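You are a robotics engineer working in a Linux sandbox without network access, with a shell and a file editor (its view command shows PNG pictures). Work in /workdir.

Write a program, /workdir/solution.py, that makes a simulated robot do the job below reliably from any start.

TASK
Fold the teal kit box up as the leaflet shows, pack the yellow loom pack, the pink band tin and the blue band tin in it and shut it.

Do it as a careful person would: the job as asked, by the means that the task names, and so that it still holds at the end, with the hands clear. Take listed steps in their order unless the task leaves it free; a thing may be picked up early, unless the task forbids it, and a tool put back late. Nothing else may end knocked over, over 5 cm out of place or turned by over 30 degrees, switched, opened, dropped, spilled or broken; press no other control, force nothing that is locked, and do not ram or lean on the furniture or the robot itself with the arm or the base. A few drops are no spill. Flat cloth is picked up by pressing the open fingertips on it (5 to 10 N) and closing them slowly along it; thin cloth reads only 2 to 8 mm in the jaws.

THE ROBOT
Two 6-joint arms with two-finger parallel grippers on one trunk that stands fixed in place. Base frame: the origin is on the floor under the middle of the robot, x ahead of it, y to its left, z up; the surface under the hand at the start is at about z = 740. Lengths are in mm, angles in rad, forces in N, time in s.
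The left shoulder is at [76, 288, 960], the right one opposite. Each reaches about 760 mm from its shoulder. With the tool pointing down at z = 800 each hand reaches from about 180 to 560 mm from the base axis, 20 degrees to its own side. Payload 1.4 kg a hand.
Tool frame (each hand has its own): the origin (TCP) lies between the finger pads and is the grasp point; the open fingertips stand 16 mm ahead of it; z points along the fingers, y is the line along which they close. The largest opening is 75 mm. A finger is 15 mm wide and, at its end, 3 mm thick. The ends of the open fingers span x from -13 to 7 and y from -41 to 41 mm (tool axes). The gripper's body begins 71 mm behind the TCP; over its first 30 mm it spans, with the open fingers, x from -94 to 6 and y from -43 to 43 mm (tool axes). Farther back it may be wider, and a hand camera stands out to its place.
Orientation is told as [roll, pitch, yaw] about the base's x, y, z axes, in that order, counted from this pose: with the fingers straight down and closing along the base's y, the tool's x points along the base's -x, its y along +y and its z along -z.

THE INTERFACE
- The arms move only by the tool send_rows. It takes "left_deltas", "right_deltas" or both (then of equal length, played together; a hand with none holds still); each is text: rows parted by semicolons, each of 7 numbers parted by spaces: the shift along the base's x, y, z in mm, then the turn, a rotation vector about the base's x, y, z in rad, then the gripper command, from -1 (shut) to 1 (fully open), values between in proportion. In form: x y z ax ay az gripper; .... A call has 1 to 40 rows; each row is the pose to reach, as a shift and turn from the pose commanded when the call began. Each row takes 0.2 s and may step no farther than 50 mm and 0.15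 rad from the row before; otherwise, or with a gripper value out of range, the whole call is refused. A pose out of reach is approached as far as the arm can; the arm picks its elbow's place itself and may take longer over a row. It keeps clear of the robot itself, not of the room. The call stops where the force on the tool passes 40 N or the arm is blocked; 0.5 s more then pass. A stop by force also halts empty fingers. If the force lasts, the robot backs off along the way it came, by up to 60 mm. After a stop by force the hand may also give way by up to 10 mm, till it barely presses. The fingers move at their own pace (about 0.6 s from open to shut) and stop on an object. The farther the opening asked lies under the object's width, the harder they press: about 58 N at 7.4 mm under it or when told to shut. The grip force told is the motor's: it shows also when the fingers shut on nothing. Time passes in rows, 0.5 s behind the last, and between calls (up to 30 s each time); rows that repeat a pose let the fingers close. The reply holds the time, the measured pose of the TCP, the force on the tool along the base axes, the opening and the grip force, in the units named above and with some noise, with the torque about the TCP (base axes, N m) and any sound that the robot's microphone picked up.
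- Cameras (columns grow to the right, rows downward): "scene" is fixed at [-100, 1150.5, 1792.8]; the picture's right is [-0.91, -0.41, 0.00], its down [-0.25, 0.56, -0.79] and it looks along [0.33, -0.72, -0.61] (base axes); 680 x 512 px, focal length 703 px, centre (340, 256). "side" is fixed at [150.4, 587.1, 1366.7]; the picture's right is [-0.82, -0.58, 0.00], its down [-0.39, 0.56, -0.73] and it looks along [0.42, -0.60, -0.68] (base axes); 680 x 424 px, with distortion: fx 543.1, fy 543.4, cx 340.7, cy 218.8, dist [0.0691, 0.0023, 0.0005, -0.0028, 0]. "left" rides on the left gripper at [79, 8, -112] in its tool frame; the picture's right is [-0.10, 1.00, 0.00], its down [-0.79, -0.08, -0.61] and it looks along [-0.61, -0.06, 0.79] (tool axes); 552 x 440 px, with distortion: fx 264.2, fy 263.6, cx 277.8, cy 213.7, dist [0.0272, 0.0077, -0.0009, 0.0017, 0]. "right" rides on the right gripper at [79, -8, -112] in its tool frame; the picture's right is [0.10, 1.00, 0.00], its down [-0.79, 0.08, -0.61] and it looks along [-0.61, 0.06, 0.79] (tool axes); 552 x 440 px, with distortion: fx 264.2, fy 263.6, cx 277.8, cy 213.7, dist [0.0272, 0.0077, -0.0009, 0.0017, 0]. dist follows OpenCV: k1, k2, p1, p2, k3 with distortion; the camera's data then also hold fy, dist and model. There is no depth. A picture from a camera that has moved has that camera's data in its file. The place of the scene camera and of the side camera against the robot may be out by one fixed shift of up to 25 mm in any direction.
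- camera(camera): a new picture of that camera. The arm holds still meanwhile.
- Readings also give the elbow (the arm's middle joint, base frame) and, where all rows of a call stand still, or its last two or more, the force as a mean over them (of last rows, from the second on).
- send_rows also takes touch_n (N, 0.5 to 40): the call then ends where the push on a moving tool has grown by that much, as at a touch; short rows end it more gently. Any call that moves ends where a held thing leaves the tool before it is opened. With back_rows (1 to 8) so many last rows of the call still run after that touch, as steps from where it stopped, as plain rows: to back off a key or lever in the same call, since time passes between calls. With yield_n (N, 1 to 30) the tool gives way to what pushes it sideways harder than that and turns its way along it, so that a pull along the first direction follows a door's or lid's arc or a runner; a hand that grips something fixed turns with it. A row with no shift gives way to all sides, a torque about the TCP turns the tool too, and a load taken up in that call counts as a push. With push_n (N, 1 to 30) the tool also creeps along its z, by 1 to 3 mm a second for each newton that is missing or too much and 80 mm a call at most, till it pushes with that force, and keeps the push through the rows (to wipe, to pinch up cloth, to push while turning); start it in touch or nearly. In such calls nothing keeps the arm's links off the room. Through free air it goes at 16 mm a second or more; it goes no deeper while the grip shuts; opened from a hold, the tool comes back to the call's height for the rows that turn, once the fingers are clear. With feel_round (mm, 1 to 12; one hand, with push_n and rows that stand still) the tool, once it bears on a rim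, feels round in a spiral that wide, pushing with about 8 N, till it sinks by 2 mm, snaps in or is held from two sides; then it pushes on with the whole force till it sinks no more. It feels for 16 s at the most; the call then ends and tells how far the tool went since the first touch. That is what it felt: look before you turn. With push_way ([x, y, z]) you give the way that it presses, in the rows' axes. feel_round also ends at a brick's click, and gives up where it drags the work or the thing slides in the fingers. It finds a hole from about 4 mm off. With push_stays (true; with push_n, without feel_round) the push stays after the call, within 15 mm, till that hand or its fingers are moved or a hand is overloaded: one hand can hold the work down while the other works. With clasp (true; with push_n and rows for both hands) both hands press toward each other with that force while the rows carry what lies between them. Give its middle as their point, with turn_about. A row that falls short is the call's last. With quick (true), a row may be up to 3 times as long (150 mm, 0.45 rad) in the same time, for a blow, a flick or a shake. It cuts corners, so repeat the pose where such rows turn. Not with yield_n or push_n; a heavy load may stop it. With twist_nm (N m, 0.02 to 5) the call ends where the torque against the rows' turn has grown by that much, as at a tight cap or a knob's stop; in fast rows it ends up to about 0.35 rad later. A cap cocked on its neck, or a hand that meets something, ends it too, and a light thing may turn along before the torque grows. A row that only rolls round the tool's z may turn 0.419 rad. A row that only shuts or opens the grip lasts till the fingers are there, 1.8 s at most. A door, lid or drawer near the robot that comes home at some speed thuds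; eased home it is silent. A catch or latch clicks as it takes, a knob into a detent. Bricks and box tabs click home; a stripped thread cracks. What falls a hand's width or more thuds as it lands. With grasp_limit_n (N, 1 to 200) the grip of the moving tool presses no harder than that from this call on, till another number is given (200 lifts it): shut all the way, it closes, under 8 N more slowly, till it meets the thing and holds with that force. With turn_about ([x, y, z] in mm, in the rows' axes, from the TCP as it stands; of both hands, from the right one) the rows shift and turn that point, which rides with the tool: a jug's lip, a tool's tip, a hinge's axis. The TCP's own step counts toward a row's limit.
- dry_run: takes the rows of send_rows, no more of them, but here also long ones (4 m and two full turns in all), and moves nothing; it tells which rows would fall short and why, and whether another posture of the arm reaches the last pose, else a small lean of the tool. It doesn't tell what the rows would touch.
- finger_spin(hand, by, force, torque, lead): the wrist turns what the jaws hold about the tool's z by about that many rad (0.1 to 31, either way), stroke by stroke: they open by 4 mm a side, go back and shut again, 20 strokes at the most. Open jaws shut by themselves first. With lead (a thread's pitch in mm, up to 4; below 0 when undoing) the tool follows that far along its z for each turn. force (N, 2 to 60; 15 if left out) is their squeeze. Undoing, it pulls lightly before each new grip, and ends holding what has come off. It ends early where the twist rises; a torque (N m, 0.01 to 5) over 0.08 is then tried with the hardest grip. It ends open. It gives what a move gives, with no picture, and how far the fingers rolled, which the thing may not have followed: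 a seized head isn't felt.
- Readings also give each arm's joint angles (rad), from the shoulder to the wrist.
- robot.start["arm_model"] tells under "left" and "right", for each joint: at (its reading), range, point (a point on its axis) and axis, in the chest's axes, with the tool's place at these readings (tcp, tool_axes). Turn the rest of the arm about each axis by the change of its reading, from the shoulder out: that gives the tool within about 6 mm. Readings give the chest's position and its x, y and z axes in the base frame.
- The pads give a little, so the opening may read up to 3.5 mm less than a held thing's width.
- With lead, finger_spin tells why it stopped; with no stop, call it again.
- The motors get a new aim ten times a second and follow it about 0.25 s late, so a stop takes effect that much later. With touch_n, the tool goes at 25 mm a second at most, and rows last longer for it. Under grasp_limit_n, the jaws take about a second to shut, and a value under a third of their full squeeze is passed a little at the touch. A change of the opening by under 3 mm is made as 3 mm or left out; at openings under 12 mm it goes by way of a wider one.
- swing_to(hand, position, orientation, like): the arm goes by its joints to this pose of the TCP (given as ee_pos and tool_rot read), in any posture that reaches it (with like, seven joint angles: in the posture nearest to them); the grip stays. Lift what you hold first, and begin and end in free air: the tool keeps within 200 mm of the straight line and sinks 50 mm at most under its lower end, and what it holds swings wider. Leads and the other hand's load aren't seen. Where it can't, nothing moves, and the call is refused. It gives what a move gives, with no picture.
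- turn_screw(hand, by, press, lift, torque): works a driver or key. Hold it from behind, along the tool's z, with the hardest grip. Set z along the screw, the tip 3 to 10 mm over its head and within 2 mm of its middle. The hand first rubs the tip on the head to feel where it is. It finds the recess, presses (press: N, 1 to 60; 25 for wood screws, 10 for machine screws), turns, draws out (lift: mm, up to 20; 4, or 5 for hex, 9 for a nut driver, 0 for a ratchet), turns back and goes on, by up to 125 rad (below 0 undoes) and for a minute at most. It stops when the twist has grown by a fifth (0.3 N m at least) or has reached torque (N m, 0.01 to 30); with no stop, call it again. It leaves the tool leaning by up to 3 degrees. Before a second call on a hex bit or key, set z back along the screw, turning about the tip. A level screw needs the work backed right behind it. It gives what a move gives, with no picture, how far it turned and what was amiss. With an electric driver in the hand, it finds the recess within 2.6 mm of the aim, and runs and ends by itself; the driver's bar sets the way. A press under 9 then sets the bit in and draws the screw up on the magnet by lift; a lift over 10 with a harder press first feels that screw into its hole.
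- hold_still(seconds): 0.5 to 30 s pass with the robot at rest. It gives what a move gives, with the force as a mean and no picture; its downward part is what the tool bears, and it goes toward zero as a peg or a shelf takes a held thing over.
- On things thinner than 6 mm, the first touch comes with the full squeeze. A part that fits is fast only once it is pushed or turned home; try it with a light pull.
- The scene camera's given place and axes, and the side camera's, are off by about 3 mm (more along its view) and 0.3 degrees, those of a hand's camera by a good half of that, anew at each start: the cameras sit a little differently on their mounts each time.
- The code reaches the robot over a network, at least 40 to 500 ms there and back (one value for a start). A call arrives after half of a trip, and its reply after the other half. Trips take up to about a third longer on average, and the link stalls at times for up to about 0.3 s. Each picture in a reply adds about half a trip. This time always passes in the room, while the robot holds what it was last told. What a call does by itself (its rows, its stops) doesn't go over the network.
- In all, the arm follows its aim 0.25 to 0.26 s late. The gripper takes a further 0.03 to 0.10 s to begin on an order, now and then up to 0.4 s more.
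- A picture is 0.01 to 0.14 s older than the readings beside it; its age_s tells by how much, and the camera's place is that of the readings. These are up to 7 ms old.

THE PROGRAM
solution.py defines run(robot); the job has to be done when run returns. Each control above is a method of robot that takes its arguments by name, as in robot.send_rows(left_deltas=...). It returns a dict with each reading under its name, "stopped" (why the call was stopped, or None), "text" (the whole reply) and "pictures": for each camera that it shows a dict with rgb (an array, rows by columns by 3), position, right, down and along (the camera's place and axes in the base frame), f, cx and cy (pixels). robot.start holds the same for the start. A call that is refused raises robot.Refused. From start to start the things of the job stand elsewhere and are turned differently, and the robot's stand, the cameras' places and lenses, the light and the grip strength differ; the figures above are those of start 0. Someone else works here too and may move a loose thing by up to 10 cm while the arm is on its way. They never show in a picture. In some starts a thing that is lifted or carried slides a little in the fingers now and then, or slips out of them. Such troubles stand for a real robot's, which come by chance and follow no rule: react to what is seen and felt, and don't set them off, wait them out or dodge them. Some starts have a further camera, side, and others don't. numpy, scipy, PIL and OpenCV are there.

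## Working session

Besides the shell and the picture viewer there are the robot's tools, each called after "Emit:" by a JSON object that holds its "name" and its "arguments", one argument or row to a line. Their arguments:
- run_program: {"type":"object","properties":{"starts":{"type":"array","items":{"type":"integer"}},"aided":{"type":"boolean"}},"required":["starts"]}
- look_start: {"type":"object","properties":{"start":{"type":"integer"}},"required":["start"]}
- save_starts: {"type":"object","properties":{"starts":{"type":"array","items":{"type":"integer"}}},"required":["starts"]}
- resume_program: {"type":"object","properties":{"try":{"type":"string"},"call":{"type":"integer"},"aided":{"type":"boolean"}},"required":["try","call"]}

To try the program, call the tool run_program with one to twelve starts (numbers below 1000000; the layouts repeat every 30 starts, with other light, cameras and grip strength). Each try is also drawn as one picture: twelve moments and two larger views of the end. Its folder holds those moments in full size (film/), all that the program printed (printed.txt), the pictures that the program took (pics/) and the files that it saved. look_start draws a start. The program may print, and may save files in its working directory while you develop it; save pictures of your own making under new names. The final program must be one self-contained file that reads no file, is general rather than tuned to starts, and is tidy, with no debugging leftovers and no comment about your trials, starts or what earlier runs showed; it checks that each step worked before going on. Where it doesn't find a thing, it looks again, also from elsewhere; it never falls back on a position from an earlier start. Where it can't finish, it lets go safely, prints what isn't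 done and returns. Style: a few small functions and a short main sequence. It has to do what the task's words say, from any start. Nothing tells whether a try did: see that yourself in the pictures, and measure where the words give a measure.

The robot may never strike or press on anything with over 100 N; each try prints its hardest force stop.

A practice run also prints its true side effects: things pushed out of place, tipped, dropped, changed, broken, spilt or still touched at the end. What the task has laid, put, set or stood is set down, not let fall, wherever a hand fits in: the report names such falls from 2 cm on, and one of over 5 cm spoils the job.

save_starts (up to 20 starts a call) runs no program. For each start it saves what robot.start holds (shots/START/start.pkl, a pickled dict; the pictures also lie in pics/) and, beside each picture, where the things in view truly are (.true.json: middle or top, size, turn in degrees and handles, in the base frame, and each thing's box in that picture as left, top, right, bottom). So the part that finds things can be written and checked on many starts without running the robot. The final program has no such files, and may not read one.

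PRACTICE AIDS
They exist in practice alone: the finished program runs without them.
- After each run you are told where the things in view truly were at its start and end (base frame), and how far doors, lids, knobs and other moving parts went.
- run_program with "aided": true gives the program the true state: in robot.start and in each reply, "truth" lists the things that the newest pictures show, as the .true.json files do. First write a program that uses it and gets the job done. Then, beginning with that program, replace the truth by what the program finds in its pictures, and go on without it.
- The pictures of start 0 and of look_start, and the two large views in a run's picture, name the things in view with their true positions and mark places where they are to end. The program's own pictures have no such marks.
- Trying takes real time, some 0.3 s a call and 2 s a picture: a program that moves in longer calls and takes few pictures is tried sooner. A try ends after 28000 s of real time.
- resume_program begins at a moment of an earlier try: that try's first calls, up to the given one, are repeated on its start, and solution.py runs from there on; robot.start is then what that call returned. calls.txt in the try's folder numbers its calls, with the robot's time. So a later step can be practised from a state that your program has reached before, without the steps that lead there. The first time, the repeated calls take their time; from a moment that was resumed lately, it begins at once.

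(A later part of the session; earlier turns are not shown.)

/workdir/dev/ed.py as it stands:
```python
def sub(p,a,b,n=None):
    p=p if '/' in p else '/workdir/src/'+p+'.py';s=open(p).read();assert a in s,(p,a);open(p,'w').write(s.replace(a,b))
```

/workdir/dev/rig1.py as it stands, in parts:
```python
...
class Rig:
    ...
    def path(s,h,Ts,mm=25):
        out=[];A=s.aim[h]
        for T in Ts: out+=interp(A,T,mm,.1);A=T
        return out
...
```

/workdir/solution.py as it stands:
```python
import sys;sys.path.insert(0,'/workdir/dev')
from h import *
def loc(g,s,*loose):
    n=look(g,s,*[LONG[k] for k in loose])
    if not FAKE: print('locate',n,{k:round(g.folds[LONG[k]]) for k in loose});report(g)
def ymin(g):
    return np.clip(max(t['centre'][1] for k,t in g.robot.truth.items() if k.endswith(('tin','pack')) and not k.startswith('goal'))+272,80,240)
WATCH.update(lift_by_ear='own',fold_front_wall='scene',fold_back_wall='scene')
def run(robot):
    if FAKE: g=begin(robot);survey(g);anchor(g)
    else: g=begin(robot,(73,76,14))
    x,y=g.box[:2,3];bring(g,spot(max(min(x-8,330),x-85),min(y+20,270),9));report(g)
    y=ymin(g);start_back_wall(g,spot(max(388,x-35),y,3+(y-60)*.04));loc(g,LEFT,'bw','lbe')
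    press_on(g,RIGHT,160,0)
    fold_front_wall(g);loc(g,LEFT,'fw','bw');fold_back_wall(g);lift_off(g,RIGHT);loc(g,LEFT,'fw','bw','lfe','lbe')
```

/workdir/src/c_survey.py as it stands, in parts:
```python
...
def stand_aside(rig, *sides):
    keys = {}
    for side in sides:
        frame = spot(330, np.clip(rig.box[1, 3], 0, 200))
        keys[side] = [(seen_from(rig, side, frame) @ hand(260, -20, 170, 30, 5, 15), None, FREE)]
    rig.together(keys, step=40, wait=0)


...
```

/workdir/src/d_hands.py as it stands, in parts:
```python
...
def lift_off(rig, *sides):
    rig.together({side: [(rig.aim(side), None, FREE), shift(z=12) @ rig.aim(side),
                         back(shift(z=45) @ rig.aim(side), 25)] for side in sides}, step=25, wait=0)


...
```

```bash
cd /workdir; cat dev/h.py dev/lib.py dev/fk.py dev/tr.py dev/ed.py dev/show.py dev/maps.py
```

```text
"""development harness: logging, saved states, kinematic fake"""
import pickle,glob,os,sys,atexit,traceback
import lib
from lib import *
import boxm,body,util,kin
SH={'front':'fw','back':'bw','lid':'l','tuck':'tf'}
for s,c in((-1,'l'),(1,'r')): SH.update({(n,s):c+k for n,k in(('front ear','fe'),('back ear','be'),('wing','lw'),('outer','ow'),('top','wt'),('inner','iw'))})
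LONG={v:k for k,v in SH.items()}
class Proxy:
    def __init__(s,robot): s.r=robot;s.start=robot.start;s.Refused=robot.Refused;s.n=0;s.truth={};s.A={};s.note(robot.start)
    def note(s,r):
        s.A={}
        for t in r.get('truth') or []:
            s.truth[t['name']]=t
            if 'now' in t: s.A[''.join(w[0] for w in t['name'][13:].split())]=t['now']
    def __getattr__(s,k):
        def f(**a):
            r=getattr(s.r,k)(**a)
            if k=='dry_run':
                s.n+=1
                if 'fall short' in r['text']: print('   ! dry',r['text'][:250])
                return r
            s.n+=1;s.last=r
            if k=='camera': s.note(r)
            else:
                odd=[l for l in r['text'].split('\n') if l.strip() and not l.startswith(('left_','right_','chest','clock','left joints','right joints','stops so far'))]
                if odd: print('   !',s.n,' / '.join(odd)[:220])
            return r
        return f
def save(g):
    if not FAKE: pickle.dump(({k:v for k,v in vars(g).items() if k!='robot'},g.robot.n,g.robot.truth),open(f'st{g.robot.n}.pkl','wb'))
FAKE=bool(os.environ.get('FAKE'))
WATCH={}
class Dev(Rig):
    def together(g,*a,**k):
        save(g);Rig.together(g,*a,**k);save(g)
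        f=sys._getframe(1)
        while 'a_core' in f.f_code.co_filename: f=f.f_back
        if not FAKE and f.f_code.co_name in WATCH:
            for s in a[0]: say(g,s,f'{f.f_code.co_name}:{f.f_lineno}')
            if WATCH[f.f_code.co_name]: see(g,*[list(a[0])[0] if c=='own' else c for c in WATCH[f.f_code.co_name].split()])
    def view(g,c):
        save(g);v=Rig.view(g,c);save(g)
        if not FAKE and c in NAME: pickle.dump((v.pose,g.box,g.folds,g.robot.last.get('truth'),g.robot.last['pictures']),open(f'v{g.robot.n}.pkl','wb'))
        return v
def load(state):
    return pickle.load(open(glob.glob(f'/workdir/runs/{state[0]:03d}*'+(f'start{state[2]}' if len(state)>2 else ''))[0]+f'/st{state[1]}.pkl','rb'))
def begin(robot,state=None):
    p=Proxy(robot)
    if state: g=Dev.__new__(Dev);d,p.n,p.truth=load(state);vars(g).update(d);g.robot=p
    else: g=Dev(p)
    if FAKE: robot.attach(g,state)
    return g
def felt(g,s):
    a=g.arms[s];e=(a.solve(a.command,a.q)[0]-a.q-a.trim)*a.STIFFNESS-a.drift*a.FRICTION;SG=np.array([.4,.6,.7,.06,.06,.05])
    return g.box[:3,:3].T@np.linalg.lstsq(a.levers(a.q)/SG[:,None],e/SG,rcond=None)[0]*(s,1,1)
def say(g,s,msg=''):
    if not FAKE: print(f'[{g.robot.n}]',msg,NAME[s][0],'aim',g.aim(s)[:3,3],'at',g.tip(s)[:3,3],'F',felt(g,s),'w',g.arms[s].opening)
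def true_box(g):
    B=util.boxT(g.robot.truth['teal kit box']);B[2,3]-=1;return B
def anchor(g): g.world=g.box@inv(true_box(g))
def report(g,only=None):
    if FAKE: return
    T=inv(g.box)@getattr(g,'world',np.eye(4))@true_box(g)
    print(f'[{g.robot.n}] box',T[:3,3].round(),round(heading(T)),'tilt',g.robot.truth['teal kit box']['tilt'],' '.join(f'{k}={v:.0f}' for k,v in sorted(g.robot.A.items()) if abs(v)>2.5 and (only is None or k in only.split())))
def see(g,*cs,only=None):
    A={}
    if FAKE: return
    for c in cs or ('side',): g.view(c);A.update(g.robot.A)
    g.robot.A=A;report(g,only)
class Fake:
    class Refused(Exception): pass
    def __init__(s,n):
        s.start=util.start(n);s.n=n;s.t=0;s.start['truth']=list(util.truth(n).values());s.g=None
        s.mount={k:inv(kin.read(s.start,k))@View(s.start['pictures'][k]).pose for k in NAME.values()}
        s.K={k:kin.Kin(s.start['arm_model'][k]) for k in NAME.values()};s.worst={}
    def attach(s,g,state):
        s.g=g;s.T={a.name:a.command for a in g.arms.values()};s.q={a.name:a.q for a in g.arms.values()};s.w={a.name:a.width for a in g.arms.values()}
        lib.Arm.lag=lambda *a:0;lib.Arm.learn=lambda a,*b:a.sightings.append(0)
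        for a in g.arms.values(): s.T[a.name]=a.command=a.planned=a.chain(a.goal)[0];s.q[a.name]=a.goal
    def out(s):
        o=dict(stopped=None,text='clock click')
        for h in NAME.values():
            j=np.zeros(7);j[kin.JI]=s.q[h]
            o.update({h+'_ee_pos':s.T[h][:3,3],h+'_tool_rot':Rotation.from_matrix(s.T[h][:3,:3]@kin.R0).as_euler('xyz'),h+'_joint angles':j,h+'_grip_width':max(s.w[h],5.7 if any(f.name=='roll_side' for f in traceback.extract_stack()) else 1.2)})
        return o
    def send_rows(s,**k):
        g=s.g;R={h:np.array([r.split() for r in k[h+'_deltas'].split(';')],float) for h in NAME.values() if h+'_deltas' in k};C=dict(s.T);m=[999]*4;hit={}
        for i in range(len(next(iter(R.values())))):
            s.t+=.2
            for h in R:
                r=R[h][i];T=pose(r[3:6])@C[h];T[:3,3]=C[h][:3,3]+r[:3];a=g.arms[LEFT if h=='left' else RIGHT]
                assert steps(T,s.T[h],50,.15)==1 and abs(r[6])<=1
                s.T[h]=T;s.q[h]=a.solve(T,s.q[h])[0];s.w[h]=(r[6]+1)*37.5;m[3]=min(m[3],np.degrees(s.K[h].margin(s.q[h]).min()))
                if os.environ.get('HIT'):
                    for kk,d in boxm.near(inv(g.box)@a.tcp(s.q[h]),s.w[h],-a.side,{SH[n]:v for n,v in g.folds.items()},('floor',)).items():
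                        if kk[1][0]!='f' or os.environ['HIT']=='2': hit[(h[0],)+kk]=min(hit.get((h[0],)+kk,99),d)
            S=[body.spheres(s.K[a.name],s.q[a.name]+a.error[:6],s.w[a.name],-a.side) for a in g.arms.values()]
            m[:3]=np.minimum(m[:3],[body.gap(*S),min(map(body.beam,S)),min((a[22:,2]-a[22:,3]).min() for a in S)-740])
        s.t+=.7;f=sys._getframe()
        while f and not(f.f_code.co_filename.endswith('.py') and ('/src/' in f.f_code.co_filename and 'a_core' not in f.f_code.co_filename or 'solution' in f.f_code.co_filename)): f=f.f_back
        where=f'{f.f_code.co_name}:{f.f_lineno}'
        bad=' '.join(f'{n}{v:.0f}' for n,v,l in zip(('arms','beam','table','joint'),m,(25,33,8,4)) if v<l)+''.join(f" {'/'.join(k)}:{d:.0f}" for k,d in hit.items())
        if bad: s.worst[where+'lr'[list(R)[0]=='right']]=bad
        return s.out()
    def camera(s,camera):
        g=s.g;p=dict(s.start['pictures'][camera]);v=View(p)
        if camera in s.T:
            a=g.arms[LEFT if camera=='left' else RIGHT];T=s.T[camera]@s.mount[camera];p.update(position=T[:3,3],right=T[:3,0],down=T[:3,1],along=T[:3,2]);v.pose=a.camera(s.q[camera],s.mount[camera])
        im=np.full(p['rgb'].shape,200,np.uint8);at=v.project(placed(g.box@panel_frames(g.folds),OWNER,SAMPLES[:,0]))
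        for i in range(len(PANELS)): cv2.fillPoly(im,[np.int32(at[OWNER==i]*8)],(30,110,115),shift=3)
        p['rgb']=cv2.GaussianBlur(im,(0,0),.7);return dict(pictures={camera:p},text='')
    def hold_still(s,seconds): return s.out()
    def dry_run(s,**k): return dict(text='')
import glob as _g
for _f in sorted(_g.glob('/workdir/src/[a-y]_*.py')): exec(compile(open(_f).read(),_f,'exec'))
np.set_printoptions(precision=1,suppress=True,linewidth=200)
"""python3 dev/fk.py 0,1,2 : kinematic check of solution.py"""
import os,sys,runpy,traceback;os.environ['FAKE']='1';sys.path.insert(0,'/workdir/dev')
from h import *
os.makedirs('/tmp/fk',exist_ok=True);os.chdir('/tmp/fk')
for n in (range(30) if sys.argv[1]=='all' else eval('['+sys.argv[1]+']')):
    r=Fake(n)
    try: runpy.run_path(sys.argv[2] if len(sys.argv)>2 else '/workdir/solution.py')['run'](r);e='ok'
    except Trouble as x: e='FAIL '+str(x)+' '+' '.join(f'{t.name}:{t.lineno}' for t in traceback.extract_tb(x.__traceback__) if ('/src/' in t.filename and 'a_core' not in t.filename) or 'solution' in t.filename)
    print(n,e,round(r.t),'s',*[f'| {k} {v}' for k,v in r.worst.items()],flush=True)
"""python3 dev/tr.py run start from to : aims and tips in the box frame"""
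import os,sys;os.environ['FAKE']='1';sys.path.insert(0,'/workdir/dev')
from h import *
run,st,a,b=map(int,sys.argv[1:5]);last={}
for n in range(a,b+1):
    try: d,_,tr=load((run,n,st))
    except FileNotFoundError: continue
    g=Dev.__new__(Dev);vars(g).update(d)
    for s in NAME:
        k=g.arms[s].command.tobytes()
        if last.get(s)!=k: print(n,NAME[s][0],'aim',g.aim(s)[:3,3],'at',g.tip(s)[:3,3],'F',felt(g,s),'w',g.arms[s].opening)
        last[s]=k
def sub(p,a,b,n=None):
    p=p if '/' in p else '/workdir/src/'+p+'.py';s=open(p).read();assert a in s,(p,a);open(p,'w').write(s.replace(a,b))
import sys;sys.path.insert(0,'/workdir/dev')
from util import *
import os
run=sorted(glob.glob('/workdir/runs/*'))[-1] if len(sys.argv)<2 or sys.argv[1]=='-' else glob.glob(f'/workdir/runs/{sys.argv[1]}*')[0]
pat=sys.argv[2] if len(sys.argv)>2 else ''
sl=sys.argv[3] if len(sys.argv)>3 else ':'
fs=[f for f in sorted(glob.glob(run+'/pics/*.png')) if any(p in os.path.basename(f) for p in pat.split(',')) and not os.path.basename(f).startswith('000')]
fs=eval(f'fs[{sl}]');fs=fs if isinstance(fs,list) else [fs]
ims=[]
for f in fs:
    p=loadpic(f);im=p['rgb']
    if p['f']<300: im=im[::-1,::-1][100:].copy()
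    else:
        c=proj(p,camT(p),np.array(eval(os.environ.get('C','[345,20,770]')),float));d=np.linalg.norm(p['position']-[345,20,770]);r=int(p['f']/d*float(os.environ.get('R',210)))
        im=cv2.resize(cv2.getRectSubPix(im,(2*r,int(2*r*340/552)),tuple(map(float,c))),(552,340),interpolation=cv2.INTER_CUBIC)
    cv2.putText(im,os.path.basename(f)[:-4],(3,14),0,.5,(255,255,0),1);ims.append(im)
n=int(sys.argv[4]) if len(sys.argv)>4 else 3
montage(ims,n,'/workdir/pics/a.png',float(sys.argv[5]) if len(sys.argv)>5 else .85);print(run,len(fs))
"""reach maps: maps(fn) records the keys of fn(rig) and tries them at many box poses"""
import os,sys;os.environ['FAKE']='1';sys.path.insert(0,'/workdir/dev')
from h import *
S=util.start(19);K={s:kin.Kin(S['arm_model'][NAME[s]]) for s in NAME}
class Rec(Rig):
    def __init__(g):
        g.arms={s:Arm(s,S) for s in NAME};g.box=spot(375,100);g.folds={};g.heard='click';g.keys={s:[] for s in NAME};g.last={s:hand(250,0,150,30,5,15) for s in NAME}
        for a in g.arms.values(): a.opening=1.2
    def aim(g,s): return g.last[s]
    tip=aim
    def together(g,keys,*a,**k):
        f=sys._getframe()
        while 'a_core' in f.f_code.co_filename or f.f_code.co_name=='together': f=f.f_back
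        for s,ks in keys.items():
            for key in ks:
                T=key[0] if isinstance(key,tuple) else key
                if not np.allclose(T,g.last[s],atol=.02) and (not g.keys[s] or steps(T,g.keys[s][-1][0],12,.1)>1): g.keys[s].append((T,f.f_lineno))
                g.last[s]=T
    def settle(g,*a,**k): pass
ARM={s:Arm(s,S) for s in NAME}
def fast(s,T):
    """analytic posture"""
    a=ARM[s];q=a.q;A=a.tip()
    for k in (1,2,3): q,m=a.solve(blend(A,T,k/3)@inv(TIP),q)
    return q,m
def margin(s,B,keys):
    a=ARM[s];best=(99,'',0);bm=999;q=None
    for T,ln in keys:
        G=B@mirrored(s,T)
        q,m=fast(s,G) if q is None else a.solve(G@inv(TIP),q)
        if m>1: q,m=fast(s,G)
        if m>1: return -99,'x',ln,0
        g=np.degrees(np.minimum(q-a.range[:,0],a.range[:,1]-q));bm=min(bm,body.beam(body.spheres(K[s],q,40,-s)))
        if g.min()<best[0]: best=(g.min(),str(g.argmin()+1),ln)
    return *best,bm
def cell(r): return '%4.0f(%s:%-3d)%s'%(*r[:3],'b%-3.0f'%r[3] if r[3]<18 and r[1]!='x' else '    ')
def keymap(name,s,keys,xs=(375,),ys=(0,80,160,240),yaws=(-15,0,15,30)):
    keys=[k if isinstance(k,tuple) else (k,i) for i,k in enumerate(keys)]
    print(name,NAME[s],'yaws',yaws)
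    for x in xs:
        for y in ys: print(f'  {x} {y:4d}',*[cell(margin(s,spot(x,y,a),keys)) for a in yaws])
def maps(fn,sides=(LEFT,RIGHT),name='',**k):
    g=Rec()
    try: fn(g)
    except Trouble: pass
    for s in sides:
        if g.keys[s]: keymap(name or fn.__name__,s,g.keys[s],**k)
```

```bash
cd /workdir; cat dev/fake.py dev/body.py; wc dev/steps.py
```

```text
"""python3 dev/fake.py START [run call]: kinematic check of solution.py"""
import sys,os,pickle,glob;sys.path.insert(0,'/workdir/dev')
from kin import *
import body,util
H=('left','right')
class Fake:
    fake=True
    class Refused(Exception): pass
    def __init__(s,n,st=None):
        S=util.start(n);s.K={h:Kin(S['arm_model'][h]) for h in H};s.T={h:read(S,h) for h in H};s.q={h:s.K[h].at for h in H};s.w={h:75 for h in H};s.n=0;s.t=0
        s.q0={};s.truth=list(util.truth(n).values());s.dq={h:np.zeros(6) for h in H}
        if st:
            s.T=dict(st['cmd']);s.n=st['n'];s.truth=[st['tb']];s.w={h:(st['g'][h]+1)*37.5 for h in H};s.dq=st['dq']
            s.q={h:s.K[h].ik(s.T[h],st.get('qq',s.q)[h])[0] for h in H};s.first=True;s.q0=st['qq']
        s.start={**S,**s.out()}
    def out(s):
        o=dict(stopped=None,text='clock',truth=s.truth,clock=s.t)
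        for h in H:
            j=np.zeros(7);j[JI]=s.q[h]
            o.update({h+'_ee_pos':s.T[h][:3,3],h+'_tool_rot':Rot.from_matrix(s.T[h][:3,:3]@R0).as_euler('xyz'),h+'_joint angles':j,h+'_wrist_force':np.zeros(3),h+'_ft_torque':np.zeros(3),h+'_grip_width':s.w[h],h+'_finger_force':0})
        return o
    def send_rows(s,**k):
        R={h:np.array([r.split() for r in k[h+'_deltas'].split(';')],float) for h in H if h+'_deltas' in k};C=dict(s.T);s.n+=1;m=[999,999,999]
        for i in range(len(next(iter(R.values())))):
            s.t+=.2
            for h in R:
                r=R[h][i];T=mk(rv(r[3:6])@C[h][:3,:3],C[h][:3,3]+r[:3])
                assert np.linalg.norm(T[:3,3]-s.T[h][:3,3])<50 and np.linalg.norm(lg(T[:3,:3]@s.T[h][:3,:3].T))<.15,('step',s.n,i)
                s.T[h]=T;s.q0.pop(h,0);s.q[h]=s.K[h].ik(T,s.q[h])[0];s.w[h]=(r[6]+1)*37.5
            S=[body.spheres(s.K[h],s.q0.get(h,s.q[h])+s.dq[h],s.w[h],d) for h,d in zip(H,(1,-1))]
            m=np.minimum(m,[body.gap(*S),min(map(body.beam,S)),min((a[22:,2]-a[22:,3]).min() for a in S)-740])
        s.t+=.7
        if (m<[25,18,8]).any(): print(f'   #{s.n} arms {m[0]:.0f} beam {m[1]:.0f} table {m[2]:.0f}')
        return s.out()
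    def camera(s,camera): s.n+=1;return dict(truth=s.truth,pictures={camera:None})
    def hold_still(s,seconds): s.n+=1;return s.out()
if __name__=='__main__':
    import runpy
    st=pickle.load(open(glob.glob(f'/workdir/runs/{int(sys.argv[2]):03d}*')[0]+f'/st{sys.argv[3]}.pkl','rb')) if len(sys.argv)>2 else None
    os.makedirs('/tmp/fk',exist_ok=True);os.chdir('/tmp/fk');r=Fake(int(sys.argv[1]),st)
    runpy.run_path('/workdir/solution.py')['run'](r);print('ok',r.n,'calls',round(r.t),'s')
import numpy as np,cv2
from kin import *
from util import proj,camT
from scipy.spatial import ConvexHull
def boxp(x,y,z): return np.array([[a,b,c] for a in x for b in y for c in z],float)
def cyl(a,b,r,n=10):
    a,b=np.array(a,float),np.array(b,float);d=(b-a)/np.linalg.norm(b-a);u=np.cross(d,[.3,.5,.8]);u/=np.linalg.norm(u);v=np.cross(d,u)
    c=r*(np.cos(t:=np.arange(n)*2*np.pi/n)[:,None]*u+np.sin(t)[:,None]*v);return np.vstack([a+c,b+c])
def hand(w,side):
    out={}
    for s in(1,-1):
        F=np.vstack([boxp((-5,6),(0,3),(16,)),boxp((-45,6),(0,22),(-60,)),boxp((-45,6),(0,22),(-71,))]);F[:,1]=(F[:,1]+w/2)*s;out['f%d'%s]=F
    out['palm']=boxp((-94,6),(-43,43),(-71,-101))
    out['motor']=cyl((-44,0,-100),(-44,0,-150),33)
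    out['rod']=cyl((-15,0,-112),(80,8*side,-116),7)
    out['cam']=boxp((68,96),(8*side-12,8*side+12),(-128,-104))
    return out
def draw(im,p,C,parts,col):
    for V in parts:
        uv=proj(p,C,V).astype(np.float32);cv2.polylines(im,[(cv2.convexHull(uv)*16).astype(np.int32)],True,col,1,cv2.LINE_AA,4)
def tf(T,V): return V@T[:3,:3].T+T[:3,3]
def line(a,b,r,n): return np.c_[np.linspace(a,b,n),np.linspace(*(r if np.ndim(r) else (r,r)),n)]
def spheres(K,q,w,side):
    T,A,P=K.fk(q,True);S=[]
    for s in(1,-1):
        S+=[line((0,s*(w/2+1.5),13),(-5,s*(w/2+10),-62),(4,11),6),line((-8,s*(w/2+3),0),(-38,s*(w/2+10),-62),(5,11),5)]
    S+=[line((x,-30,-86),(x,30,-86),15,4) for x in(-9,-32,-56,-79)]
    S+=[line((-44,0,-115),(-44,0,-175),33,3),line((-10,0,-135),(78,8*side,-125),8,6),[[83,8*side,-122,18]]]
    S=np.vstack(S);S[:,:3]=tf(T,S[:,:3]);c=tf(T,np.array([-44,0,-166.]))
    return np.vstack([S,line(c+A[4]*40,c+A[4]*72,36,2),line(P[3]-A[3]*15,P[3]+A[3]*15,38,2),line(P[3],P[2],33,7),line(P[2],P[1],35,7)])
def gap(a,b): return (np.linalg.norm(a[:,None,:3]-b[None,:,:3],axis=2)-a[:,3:]-b[:,3]).min()
def beam(a,x=150,z0=850,z1=900,which=False):
    a=a[:-4];d=np.hypot(np.maximum(a[:,0]-x,0),np.maximum(np.maximum(z0-a[:,2],a[:,2]-z1),0))-a[:,3];d[41:48]+=20
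    if which: return d.min(),d.argmin()
    return d.min()
  215   490 14412 dev/steps.py
```

View /workdir/start0/pics/000_scene.png

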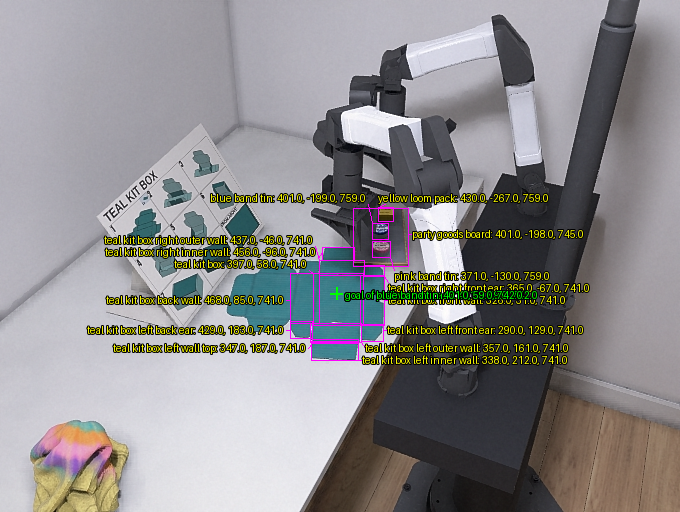

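```bash
cd /workdir; cat dev/steps.py; cat dev/boxm.py
```

```text
from rig1 import *
HN={-1:'left',1:'right'}
O=[0,0,0]
def rx(a): return mk(rv([np.radians(a),0,0]),[0,0,0])
def ry(a): return mk(rv([0,np.radians(a),0]),[0,0,0])
def rz(a): return mk(rv([0,0,np.radians(a)]),[0,0,0])
def park(s): return P(s*230,-20,170,s*30,10,s*15)
def lean(s,x,y,z,pitch=38,yaw=85): return P(x,y,z,s*yaw,pitch,0)
def grip(w): return w/37.5-1
def isfake(g): return getattr(type(g.robot),'fake',0)
def setup(g):
    g.play({HN[s]:g.path(HN[s],[P(s*260,0,190,s*20,0,0)],40) for s in HN})
    for s in HN:
        g.calibrate(HN[s],[P(s*40,40,130,0,10,0),P(s*90,20,100,s*60,25,0),P(s*60,-10,80,s*10,10,s*35)]);g.go(HN[s],park(s),mm=40)
def low(T,w=0): return -min((T[:3,:3]@[x,y,0])[2] for x in(-5,6) for y in(-3-w/2,3+w/2))
def keys(g,h,K,mm=12,hold=1,**o):
    """K: list of (pose, width or None, force or None)"""
    Ts=[];W=[];F=[];A=g.aim[h];w=(g.g[h]+1)*37.5;f=g.F[h]
    for k in K:
        T,w2,f2=(list(k)+[None,None])[:3] if isinstance(k,tuple) else (k,None,None)
        w2=w if w2 is None else w2;f2=f if f2 is None else np.array(f2,float)
        n=max(len(interp(A,T,mm,.1)),int(abs(w2-w)/13)+1,int(np.linalg.norm(f2-f)/2.6)+1);d=lg(T[:3,:3]@A[:3,:3].T)
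        for j in range(1,n+1):
            Ts.append(mk(rv(d*j/n)@A[:3,:3],A[:3,3]+(T[:3,3]-A[:3,3])*j/n));W.append(grip(w+(w2-w)*j/n));F.append(f+(f2-f)*j/n)
        A,w,f=T,w2,f2
    return g.play({h:Ts+[Ts[-1]]*hold},grips={h:W},forces={h:F},**o)
def will(g,skip='',**a):
    g.skip=skip.split()
    if isfake(g): g.__dict__.setdefault('S',{}).update(a)
def Q(x,y,z,yaw=0,lx=0,ly=0):
    """yaw 0: camera toward the front wall, yaw>0: toward +x; the hand's body leans toward +x by lx and +y by ly"""
    return mk(rv(np.radians([-ly,lx,0]))@P(0,0,0,yaw)[:3,:3],[x,y,z])
def chain(a,b,r):
    e=lambda t:np.array([np.cos(np.radians(t)),np.sin(np.radians(t))]);return np.array([85.7,.75])+50*e(a)+4.7*e(a+b/2)+r*e(a+b)
def hold2(g,s,x,y,w,yaw,lx,ly=0,f=20):
    h=HN[s];c=lambda z:Q(x,y,z,s*yaw,s*lx,ly);z=1.5+low(c(0),w);will(g,'floor row riw rwt low liw lwt')
    keys(g,h,[(c(z+60)@sh(0,0,-30),w,O),c(z+10)],25,0);keys(g,h,[(c(z),None,[0,0,-3]),(c(z),None,[0,0,-f])],4);g.say(h,'hold')
def unhold(g,s):
    h=HN[s];will(g,'floor row riw rwt low liw lwt');keys(g,h,[(g.aim[h],None,O),g.shifted(h,[0,0,60])@sh(0,0,-40)],30,0)
def letgo(g,h,*then):
    A=g.aim[h];keys(g,h,[(A,None,O),(A,g.r[h+'_grip_width']+18),A,A@sh(0,0,-55),*then],20,0)
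def front(g,s=-1,w=36,x=-10):
    h=HN[s];c=lambda y,z,r:sh(x,y,z)@rx(r)@lean(s,0,0,0,20,90)@sh(0,-s*w/2)
    keys(g,h,[(c(-112,70,15),w,O)],30,0);keys(g,h,[c(-108,6,18)],20,0)
    e=lambda t,o=13:c(-51-50*np.cos(np.radians(t))+o*.3,50*np.sin(np.radians(t))-o*.95,18)
    a=lambda t,r,l:c(-51-r*np.cos(np.radians(t)),r*np.sin(np.radians(t))+1,l)
    keys(g,h,[(e(24),None,[0,1,0]),(e(35),None,[0,1.5,0]),e(48),e(60),e(72),(a(90,38,15),None,[0,2,0])],7);g.say(h);g.see(h)
    keys(g,h,[(a(110,38,12),None,[0,2.5,-1]),(a(130,38,8),None,[0,2.5,-2.5])],7);g.say(h);g.see(h)
    keys(g,h,[(a(145,38,8),None,[0,2.5,-6])],7);g.say(h);g.see(h)
    keys(g,h,[(a(154,38,8),None,[0,2.5,-10])],7);g.say(h);g.see(h)
    keys(g,h,[(a(140,38,8),None,[0,1,-2]),(a(120,38,8),None,O),a(100,38,10),a(75,38,15),c(-66,80,15)],10);g.see(h,'scene')
def ear(g,s,t,flat=True,wmin=6,ln=45):
    h=HN[s];n='lr'[s>0]+'fb'[t>0]+'e';will(g,n+' '+n[1]+'w')
    p=lambda x,y,w=0,z=22:(Q(s*x,t*(y+w/2),z,-s*90,s*ln,0),w)
    if flat: keys(g,h,[p(170,95,0,60),p(114,95),p(116,55),p(114,36),p(108,26)],12,0)
    else: keys(g,h,[p(150,26,45,50)],20,0)
    keys(g,h,[p(106,26,45),p(61,26,45)],10);g.see(h)
    keys(g,h,[p(61,51.5-wmin,wmin)],6,2);g.say(h,'ear');g.see(h)
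    keys(g,h,[p(61,26,45),p(110,26,45),p(150,26,45,50)],12);g.see(h);will(g,**{n:88})
def roll(g,s,o,pitch=35):
    h=HN[s];A=g.aim[o];I=lambda x,z,r,w=0,f=0,fz=0,y=0:(sh(s*x,y,z)@ry(s*r)@P(0,0,0,0,pitch,0)@sh(0,-s*w/2),w,[-s*f,0,fz])
    J=lambda x,z,r,w=0,f=0,fz=0,y=0:(sh(s*x,y,z)@ry(s*r)@P(0,0,0,0,pitch,0)@sh(0,s*w/2),w,[-s*f,0,fz])
    will(g,'low lwt liw row rwt riw fw lfe rfe')
    keys(g,h,[I(215,60,35),I(205,8,45)],25,0)
    keys(g,o,[(A,None,O),sh(-s*85,0,6)@ry(-s*5)@sh(s*85)@A],8);g.see(h)
    keys(g,h,[I(178,7,45)],10,0)
    keys(g,o,[A,(A,None,[0,0,-15])],8);g.see(h)
    c=lambda a,b,r=30:chain(a,b,r)
    keys(g,h,[I(165,25,45),I(*c(30,18),45,0,.5,.5),I(*c(50,28),42,0,1),I(*c(70,35),35,0,1.3)],12);g.say(h);g.see(h)
    keys(g,h,[I(*c(88,45),30,20,1.5,-.5),I(*c(91,70),30,42,1,-1.5),I(53,50,30,42,.5,-2),I(55,35,20,36,0,-2),I(64,24,8,24,0,-1.5)],10);g.say(h);g.see(h)
    keys(g,h,[J(87,22,-3,17,0,0),J(87,22,4,12,0,.5),J(86.5,22,12,0,0,.5)],6,2);g.say(h);g.see(h)
    keys(g,h,[J(84,22,0,0,0,-2)],6,2);g.say(h);g.see(h)
    letgo(g,o,Q(-s*200,-10,110,0,-s*15,-15))
    keys(g,h,[J(84,22,-15,0,0,-4)],6,2);g.say(h);g.see(h)
    keys(g,h,[J(92,22,-15,24,0,0),J(94,22,0,24)],6,2);g.say(h);g.see(h)
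def slide(g,s,D):
    h=HN[s];keys(g,h,[(g.aim[h],None,O),sh(0,0,3)@g.aim[h],sh(0,0,3)@D@g.aim[h],D@g.aim[h],(D@g.aim[h],None,[0,0,-15])],10,2);g.say(h,'slide');g.see(h);g.rebase(g.B@D if isfake(g) else None)
def crease(g,s,c,u,n,R,name,wmin=0,depth=22,out=True):
    """c on the hinge, u toward the flap's edge, n the way it folds"""
    h=HN[s];c,u,n=map(np.array,(c,u,n));will(g,name)
    p=lambda a,b,w=0,back=0:(mk(R,c+a*u+(b-w/2)*n)@sh(0,0,-back),w)
    keys(g,h,[p(45,-30,0,50),p(28,-25),p(30,-4),p(28,15),p(23,25)],12,0);g.see(h)
    keys(g,h,[p(21,25,45),p(-depth,25,45)],10);g.see(h)
    keys(g,h,[p(-depth,wmin-.5,wmin)],6,2);g.say(h,name);g.see(h)
    if out: keys(g,h,[p(-depth,25,45),p(25,25,45),p(35,25,45,50)],12);g.see(h)
    return p
def wing(g,s,top=150,pitch=30,z=115):
    h=HN[s];n='lr'[s>0]+'lw';will(g,n)
    p=lambda a:sh(s*77.2,51,z)@rz(-s*a)@P(s*26,0,0,s*90,pitch,0)
    keys(g,h,[(p(0)@sh(0,0,-70),45,O),p(0),(p(0),0)],20,2);g.say(h);g.see(h)
    keys(g,h,[p(a) for a in np.linspace(0,90,5)[1:]],12);g.say(h);g.see(h)
    keys(g,h,[p(a) for a in np.linspace(90,top,4)[1:]],12);g.say(h);g.see(h)
    keys(g,h,[p(a) for a in np.linspace(top,82,4)[1:]]+[(p(82),30),p(82)@sh(0,0,-60)],12);g.see(h);will(g,**{n:80})
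def press(g,s,f=16):
    h=HN[s];p=lambda z:Q(s*83,0,z+1,s*90,s*38,0);will(g,'row rwt riw low lwt liw')
    keys(g,h,[(p(110),25,O),p(58)],20,0);keys(g,h,[(p(53),None,[0,0,-3]),(p(53),None,[0,0,-f])],4);g.say(h)
def unpress(g,s):
    h=HN[s];keys(g,h,[(g.aim[h],None,O),g.shifted(h,[0,0,25]),Q(s*180,-10,170,s*90,s*30,0)],20,0)
def grab(g,s,x=50,ln=38,f=15):
    h=HN[s];G=Q(s*x,-51,33,s*90,s*ln,0);will(g,'fw')
    keys(g,h,[(sh(0,0,40)@G@sh(0,0,-30),30,O),G@sh(0,0,-35),G,(G,0),G,(G,None,[0,0,-f])],20,1);g.say(h,'grab')
def vee(g,s,wmin=5):
    h=HN[s];n='lr'[s>0]+'lw';will(g,n+' l');R=Q(0,0,0,s*90,s*45,0)[:3,:3]
    p=lambda a,b,w=0,back=0:(mk(R,[s*(77.2+a),51-(b-w/2),105])@sh(0,0,-back),w)
    keys(g,h,[p(50,25,45,20),p(25,25,45),p(-22,25,45)],12);g.see(h)
    keys(g,h,[p(-22,wmin-.5,wmin)],6,2);g.say(h,n);g.see(h)
    keys(g,h,[p(-22,25,45),p(25,25,45),p(50,25,45,20)],12);g.see(h);will(g,**{n:90})
def Lid(th): return sh(0,51,50.75)@rx(th)
def Tuck(th,ph): return Lid(th)@sh(0,0,99.6)@rx(ph)
def tuck(g,s,x=42,beta=90,alpha=50):
    h=HN[s];will(g,'tf');p=lambda th,ph:Tuck(th,ph)@Q(s*x,0,24,s*90,s*20,0)
    keys(g,h,[(sh(s*110,0,0)@p(0,28),70,O),p(0,28),(p(0,28),0)],20,2);g.say(h);g.see(h)
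    keys(g,h,[p(-beta*t,28+(beta+alpha-28)*t) for t in np.linspace(0,1,8)[1:]],12);g.say(h);g.see('scene')
    keys(g,h,[p(-beta+(beta-45)*t,(beta+alpha)*(1-t)+72*t) for t in np.linspace(0,1,4)[1:]]+[(p(-45,72),30),p(-45,72)@sh(0,0,-50)],12);g.see('scene',h);will(g,tf=72,l=-45)
def pack(g,c,yaw,w,G,x,y,turn):
    h='right';will(g,'');A=inv(g.B)@sh(c[0],c[1],748)@rz(yaw)@sh(0,0,8)@G;B=sh(x,y,1.5+8)@rz(turn)@G;up=sh(0,0,90)
    keys(g,h,[(up@A,w+24,O),sh(0,0,25)@A],30,0);g.settle(h);keys(g,h,[A],8);g.say(h);keys(g,h,[(A,0)],hold=5,grasp_limit_n=10);g.say(h,g.r[h+'_finger_force'])
    keys(g,h,[up@A],20,3);print(g.r.get(h+'_mean force'));keys(g,h,[up@B,sh(0,0,45)@B],30);g.settle(h);keys(g,h,[sh(0,0,8)@B,(B,None,[0,0,-2])],8);g.say(h)
    keys(g,h,[(B,w+9,O),B,B,up@B],15,0,grasp_limit_n=200);g.off[h]=np.zeros(3);g.see(h)
def corner(g,s,th,w,lam=25,x=15,d=24):
    R=rx(lam)@Q(0,0,0,s*90,s*15,0)
    c=(Lid(th)@[s*x,1,99.6,1])[:3];t=c-d*rx(max(th,lam))[:3,2]
    return (sh(*t)@sh(*(rx(lam)[:3,1]*-w/2))@R,w)
def shut(g,s):
    h=HN[s];will(g,'l tf');c=lambda *a,**k:corner(g,s,*a,**k)
    keys(g,h,[(sh(s*110,0,0)@c(-54,75)[0]@sh(0,0,-85),75,O),c(-54,75)[0]@sh(0,0,-85),c(-54,75)],25,0);g.see(h)
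    keys(g,h,[c(t,75) for t in range(-40,21,10)],12);g.say(h);g.see('scene')
    keys(g,h,[c(t,75) for t in range(30,51,10)],12);g.say(h);g.see('scene')
    keys(g,h,[c(55,50),c(57,27)],8);g.say(h);g.see('scene')
    keys(g,h,[c(65,27),c(73,29)],8);g.say(h);g.see('scene')
    keys(g,h,[c(75,50),c(80,60,d=30),c(85,60,d=30)],8);g.say(h);g.see('scene')
    keys(g,h,[(c(90,60,d=30)[0],None,[0,0,-3])],8);g.say(h);g.see('scene')
    keys(g,h,[(c(90,60,d=30)[0],None,[0,0,-12])],8);g.say(h);g.see('scene')
    keys(g,h,[(g.aim[h],None,O),sh(0,0,30)@g.aim[h],sh(s*120,0,90)@g.aim[h]],15);g.see('scene')
def corner(g,s,th,w,lam=25,x=32,d=26,gap=0):
    R=rx(lam)@Q(0,0,0,s*90,s*22,0)
    c=(Lid(th)@[s*x,1,99.6,1])[:3];t=c-d*rx(max(th,lam))[:3,2]
    return (sh(*t)@sh(*(rx(lam)[:3,1]*(gap-w/2)))@R,w)
def shut(g,s):
    h=HN[s];will(g,'l tf');c=lambda *a,**k:corner(g,s,*a,**k);A=c(-44,75,d=15,gap=14)[0]
    keys(g,h,[(sh(s*70,0,0)@A@sh(0,0,-85),75,O),A@sh(0,0,-85),A],25,0);g.see(h)
    keys(g,h,[c(t,75,d=12) for t in range(-40,1,10)],12);g.say(h);g.see('scene')
    letgo(g,HN[-s],Q(-s*200,-30,130,-s*60,-s*20,-10));g.see('scene')
    keys(g,h,[c(t,75,d=12+t*.55) for t in range(5,26,5)],12);g.say(h);g.see('scene')
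    keys(g,h,[c(t,75) for t in range(30,51,10)],12);g.say(h);g.see('scene')
    keys(g,h,[c(55,50),c(57,27)],8);g.say(h);g.see('scene')
    keys(g,h,[c(65,27),c(73,29)],8);g.say(h);g.see('scene')
    keys(g,h,[c(75,50),c(80,60,d=30),c(85,60,d=30)],8);g.say(h);g.see('scene')
def shut(g,s,x=32):
    h=HN[s];will(g,'l tf');R=Q(0,0,0,s*90,s*22,0)
    def t(th,ph,w=32,lam=20,r=27): return (sh(*(Tuck(th,ph)@[s*x,1,r,1])[:3])@rx(lam)@sh(0,w/2+1.5)@R,w)
    def v(th,ph,r=25):
        a=(180-ph)/2;w=2*r*np.sin(np.radians(a))+3*np.cos(np.radians(a));return (Lid(th)@sh(s*x,0,99.6)@rx(-a)@sh(0,0,-r*np.cos(np.radians(a)))@R,w)
    A=t(-58,70)[0]
    keys(g,h,[(sh(s*70,0,0)@A@sh(0,0,-65),32,O),A@sh(0,0,-65),A],25,0);g.see(h)
    keys(g,h,[t(-44,72),t(-30,78),t(-15,83),t(0,88),t(10,95)],12);g.say(h);g.see('scene')
    keys(g,h,[t(18,105),t(23,120),t(25,135,26,18,30)],8);g.say(h);g.see('scene')
    keys(g,h,[v(25,170)],8,2);g.say(h);g.see('scene')
    letgo(g,HN[-s],Q(-s*200,-30,130,-s*60,-s*20,-10));g.see('scene')
    keys(g,h,[v(35,170),v(48,150),v(58,125)],10);g.say(h);g.see('scene')
    keys(g,h,[v(66,115),v(74,105)],8);g.say(h);g.see('scene')
def grab(g,s,x=50,ln=38,f=15,z=33):
    h=HN[s];G=Q(s*x,-51,z,s*90,s*ln,0);will(g,'fw')
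    keys(g,h,[(sh(0,0,40)@G@sh(0,0,-30),30,O),G@sh(0,0,-35),G,(G,0),G,(G,None,[0,0,-f])],20,1);g.say(h,'grab')
def shut2(g,s,x=32):
    h=HN[s];will(g,'l tf');A=g.aim[h]
    keys(g,h,[(A,g.r[h+'_grip_width']+14),A@sh(0,0,-35)],8);g.say(h);g.see('scene')
    p=lambda z:Q(s*10,-35,z,s*90,s*10,0)
    keys(g,h,[(p(110),0),p(75)],12);g.say(h);g.see('scene')
    keys(g,h,[(p(56),None,[0,0,-3])],6);g.say(h);g.see('scene')
    keys(g,h,[(p(53),None,[0,0,-12])],6);g.say(h);g.see('scene')
    keys(g,h,[(p(53),None,O),p(100),sh(s*120,0,0)@p(140)],15);g.see('scene')
    g.robot.hold_still(seconds=5);g.n+=1;g.see('scene')
def shut2(g,s,x=32):
    h=HN[s];will(g,'l tf');R=Q(0,0,0,s*90,s*22,0)
    def t(th,w,lam,r=75): return (sh(*(Lid(th)@[s*x,1,r,1])[:3])@rx(lam)@sh(0,-w/2)@R,w)
    keys(g,h,[t(74,48,15),t(76,54,12)],6);g.say(h);g.see('scene')
    keys(g,h,[t(84,54,12)],6);g.say(h);g.see('scene')
    keys(g,h,[(t(90,54,12)[0],None,[0,0,-3])],6);g.say(h);g.see('scene')
    keys(g,h,[(t(90,54,12)[0],None,[0,0,-10])],6);g.say(h);g.see('scene')
    keys(g,h,[(t(90,54,12)[0],None,O),sh(0,0,20)@g.aim[h],sh(s*100,0,90)@g.aim[h]],12);g.see('scene')
    g.robot.hold_still(seconds=5);g.n+=1;g.see('scene')
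def shut1(g,s,x=32):
    h=HN[s];will(g,'l tf');R=Q(0,0,0,s*90,s*22,0)
    def v(th,ph,r=25):
        a=(180-ph)/2;w=2*r*np.sin(np.radians(a))+3*np.cos(np.radians(a));return (Lid(th)@sh(s*x,0,99.6)@rx(-a)@sh(0,0,-r*np.cos(np.radians(a)))@R,w)
    keys(g,h,[v(28,108)],8,2);g.say(h);g.see('scene')
    letgo(g,HN[-s],Q(-s*200,-30,130,-s*60,-s*20,-10));g.see('scene')
    keys(g,h,[v(38,110),v(48,112),v(58,112)],10);g.say(h);g.see('scene')
    keys(g,h,[v(66,112),v(74,105)],8);g.say(h);g.see('scene')
def shut1(g,s,x=32):
    h=HN[s];will(g,'l tf');R=Q(0,0,0,s*90,s*22,0)
    def v(th,ph,r=27,r2=None):
        a=(180-ph)/2;w=2*r*np.sin(np.radians(a))+3*np.cos(np.radians(a));return (Lid(th)@sh(s*x,0,99.6)@rx(-a)@sh(0,0,-(r2 or r)*np.cos(np.radians(a)))@R,w)
    keys(g,h,[v(22,88,r2=32),v(26,100,r2=32),v(28,128,r2=30)],8,2);g.say(h);g.see('scene')
    letgo(g,HN[-s],Q(-s*200,-30,130,-s*60,-s*20,-10));g.see('scene')
    keys(g,h,[v(38,128),v(48,128),v(58,128)],10);g.say(h);g.see('scene')
    keys(g,h,[v(66,125),v(71,120)],8);g.say(h);g.see('scene')
def shut2(g,s,x=32):
    h=HN[s];will(g,'l tf');R=Q(0,0,0,s*90,s*22,0)
    def t(th,w,lam,r=73): return (sh(*(Lid(th)@[s*x,1,r,1])[:3])@rx(lam)@sh(0,-w/2)@R,w)
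    keys(g,h,[t(73,48,15),t(76,54,12)],6);g.say(h);g.see('scene')
    keys(g,h,[t(84,54,12)],6);g.say(h);g.see('scene')
    keys(g,h,[(t(90,54,12)[0],None,[0,0,-3])],6);g.say(h);g.see('scene')
    keys(g,h,[(t(90,54,12)[0],None,[0,0,-10])],6);g.say(h);g.see('scene')
    keys(g,h,[(t(90,54,12)[0],None,O),t(80,54,12),t(60,54,12),sh(0,0,40)@t(60,54,12)[0],sh(s*100,0,60)@t(60,54,12)[0]],12);g.see('scene')
    g.robot.hold_still(seconds=5);g.n+=1;g.see('scene')
def shut1(g,s,x=32):
    h=HN[s];will(g,'l tf');R=Q(0,0,0,s*90,s*22,0)
    def v(th,ph,r=25,r2=None,lam=18):
        a=(180-ph)/2;w=2*r*np.sin(np.radians(a))+3*np.cos(np.radians(a));T=Lid(th)@sh(s*x,0,99.6)@rx(-a)@sh(0,0,-(r2 or r)*np.cos(np.radians(a)));return (T@rx(max(0,lam-th+a))@R,w)
    keys(g,h,[v(32,130,r2=27)],8,2);g.say(h);g.see('scene')
    letgo(g,HN[-s],Q(-s*200,-30,130,-s*60,-s*20,-10));g.see('scene')
    keys(g,h,[v(40,130),v(48,130),v(58,130)],10);g.say(h);g.see('scene')
    keys(g,h,[v(66,125),v(71,120)],8);g.say(h);g.see('scene')
import numpy as np,cv2
from kin import *
from scipy.spatial import ConvexHull
def mirror(p): return p+[(-x,y) for x,y in p[::-1]]
# name: parent, hinge point, outward way, outline
PAN={'floor':(None,(0,0),(0,1),mirror([(85.7,-51),(85.7,51)])),
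 'fw':('floor',(0,-51),(0,-1),mirror([(83.3,-51),(83.3,-101.2),(10.5,-101.2),(7.5,-94),(0.1,-91)])),
 'bw':('floor',(0,51),(0,1),mirror([(83.3,51),(83.3,100),(77.2,101)])),
 'l':('bw',(0,101),(0,1),mirror([(77.2,101),(77.2,200.6)])),
 'tf':('l',(0,200.6),(0,1),mirror([(72,200.6),(72,228),(65.6,241.5),(52,245.8)]))}
for c,s in(('l',-1),('r',1)):
    m=lambda p,t=1:[(s*x,t*y) for x,y in p]
    ear=[(83.3,53),(129.8,57),(129.8,84),(105,98.3),(83.3,99.6)]
    PAN[c+'fe']=('fw',(s*83.3,-75),(s,0),m(ear,-1));PAN[c+'be']=('bw',(s*83.3,75),(s,0),m(ear))
    PAN[c+'lw']=('l',(s*77.2,150),(s,0),m([(77.2,103.5),(86,106),(96.4,113),(107.5,127),(118.5,146),(118.5,182),(77.2,196.5)]))
    PAN[c+'ow']=('floor',(s*85.7,0),(s,0),m([(85.7,-52.6),(135.7,-52.6),(135.7,52.6),(85.7,52.6)]))
    PAN[c+'wt']=(c+'ow',(s*135.7,0),(s,0),m([(135.7,-48.8),(140.4,-48.6),(140.4,48.6),(135.7,48.8)]))
    PAN[c+'iw']=(c+'wt',(s*140.4,0),(s,0),m([(140.4,-48.6),(189,-45.7),(189,45.7),(140.4,48.6)]))
def frames(A):
    T={}
    for k,(p,h,n,_) in PAN.items():
        if p is None: T[k]=mk(np.eye(3),[0,0,.75]);continue
        R=rv(np.array([n[1],-n[0],0])*np.radians(A.get(k,0)));h=np.array([*h,0]);T[k]=T[p]@mk(R,h-R@h)
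    return T
def _pts(o):
    o=np.array(o,float);E=[np.linspace(a,b,int(np.linalg.norm(b-a)/2.5)+2) for a,b in zip(o,np.roll(o,-1,0))]
    G=np.stack(np.meshgrid(*[np.arange(a+1,b,3) for a,b in zip(o.min(0),o.max(0))]),-1).reshape(-1,2)
    G=np.array([g for g in G if cv2.pointPolygonTest(o.astype(np.float32),tuple(g),False)>0]).reshape(-1,2);P=np.vstack(E+[G]);return np.c_[P,np.zeros(len(P)),np.ones(len(P))]
PTS={k:_pts(v[3]) for k,v in PAN.items()}
import body
_H={}
def hulls(w,side):
    k=(round(w),side)
    if k not in _H:
        p=body.hand(max(k[0],0),side);p['wrist']=body.cyl((-44,0,-150),(-44,0,-200),38);_H[k]={n:ConvexHull(v).equations for n,v in p.items()}
    return _H[k]
def near(T,w,side,A,skip=(),lim=4):
    """T: TCP in the box frame"""
    out={};F=frames(A);Ti=inv(T)
    for k,P in PTS.items():
        if k in skip: continue
        Q=P@(Ti@F[k]).T
        if np.linalg.norm(Q[:,:3]-[0,0,-80],axis=1).min()>170: continue
        for n,E in hulls(w,side).items():
            d=(Q@E.T).max(1).min()-.75
            if d<lim: out[(k,n)]=d
    return out
```

```bash
cd /workdir; python3 - <<'E'
import sys;sys.path.insert(0,'dev')
from ed import sub
sub('e_walls',"""        lift_off(rig, RIGHT)
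    keys""","""        lift_off(rig, RIGHT)
        stand_aside(rig, RIGHT)
    keys""")
E
time python3 dev/fk.py 7,10,25,8,22,0,14
```

```text
7 ok 181 s
10 ok 182 s
25 ok 183 s
8 ok 181 s
22 ok 181 s
0 ok 181 s
14 ok 181 s
real	1m14.945s
user	1m13.524s
sys	0m0.550s
```

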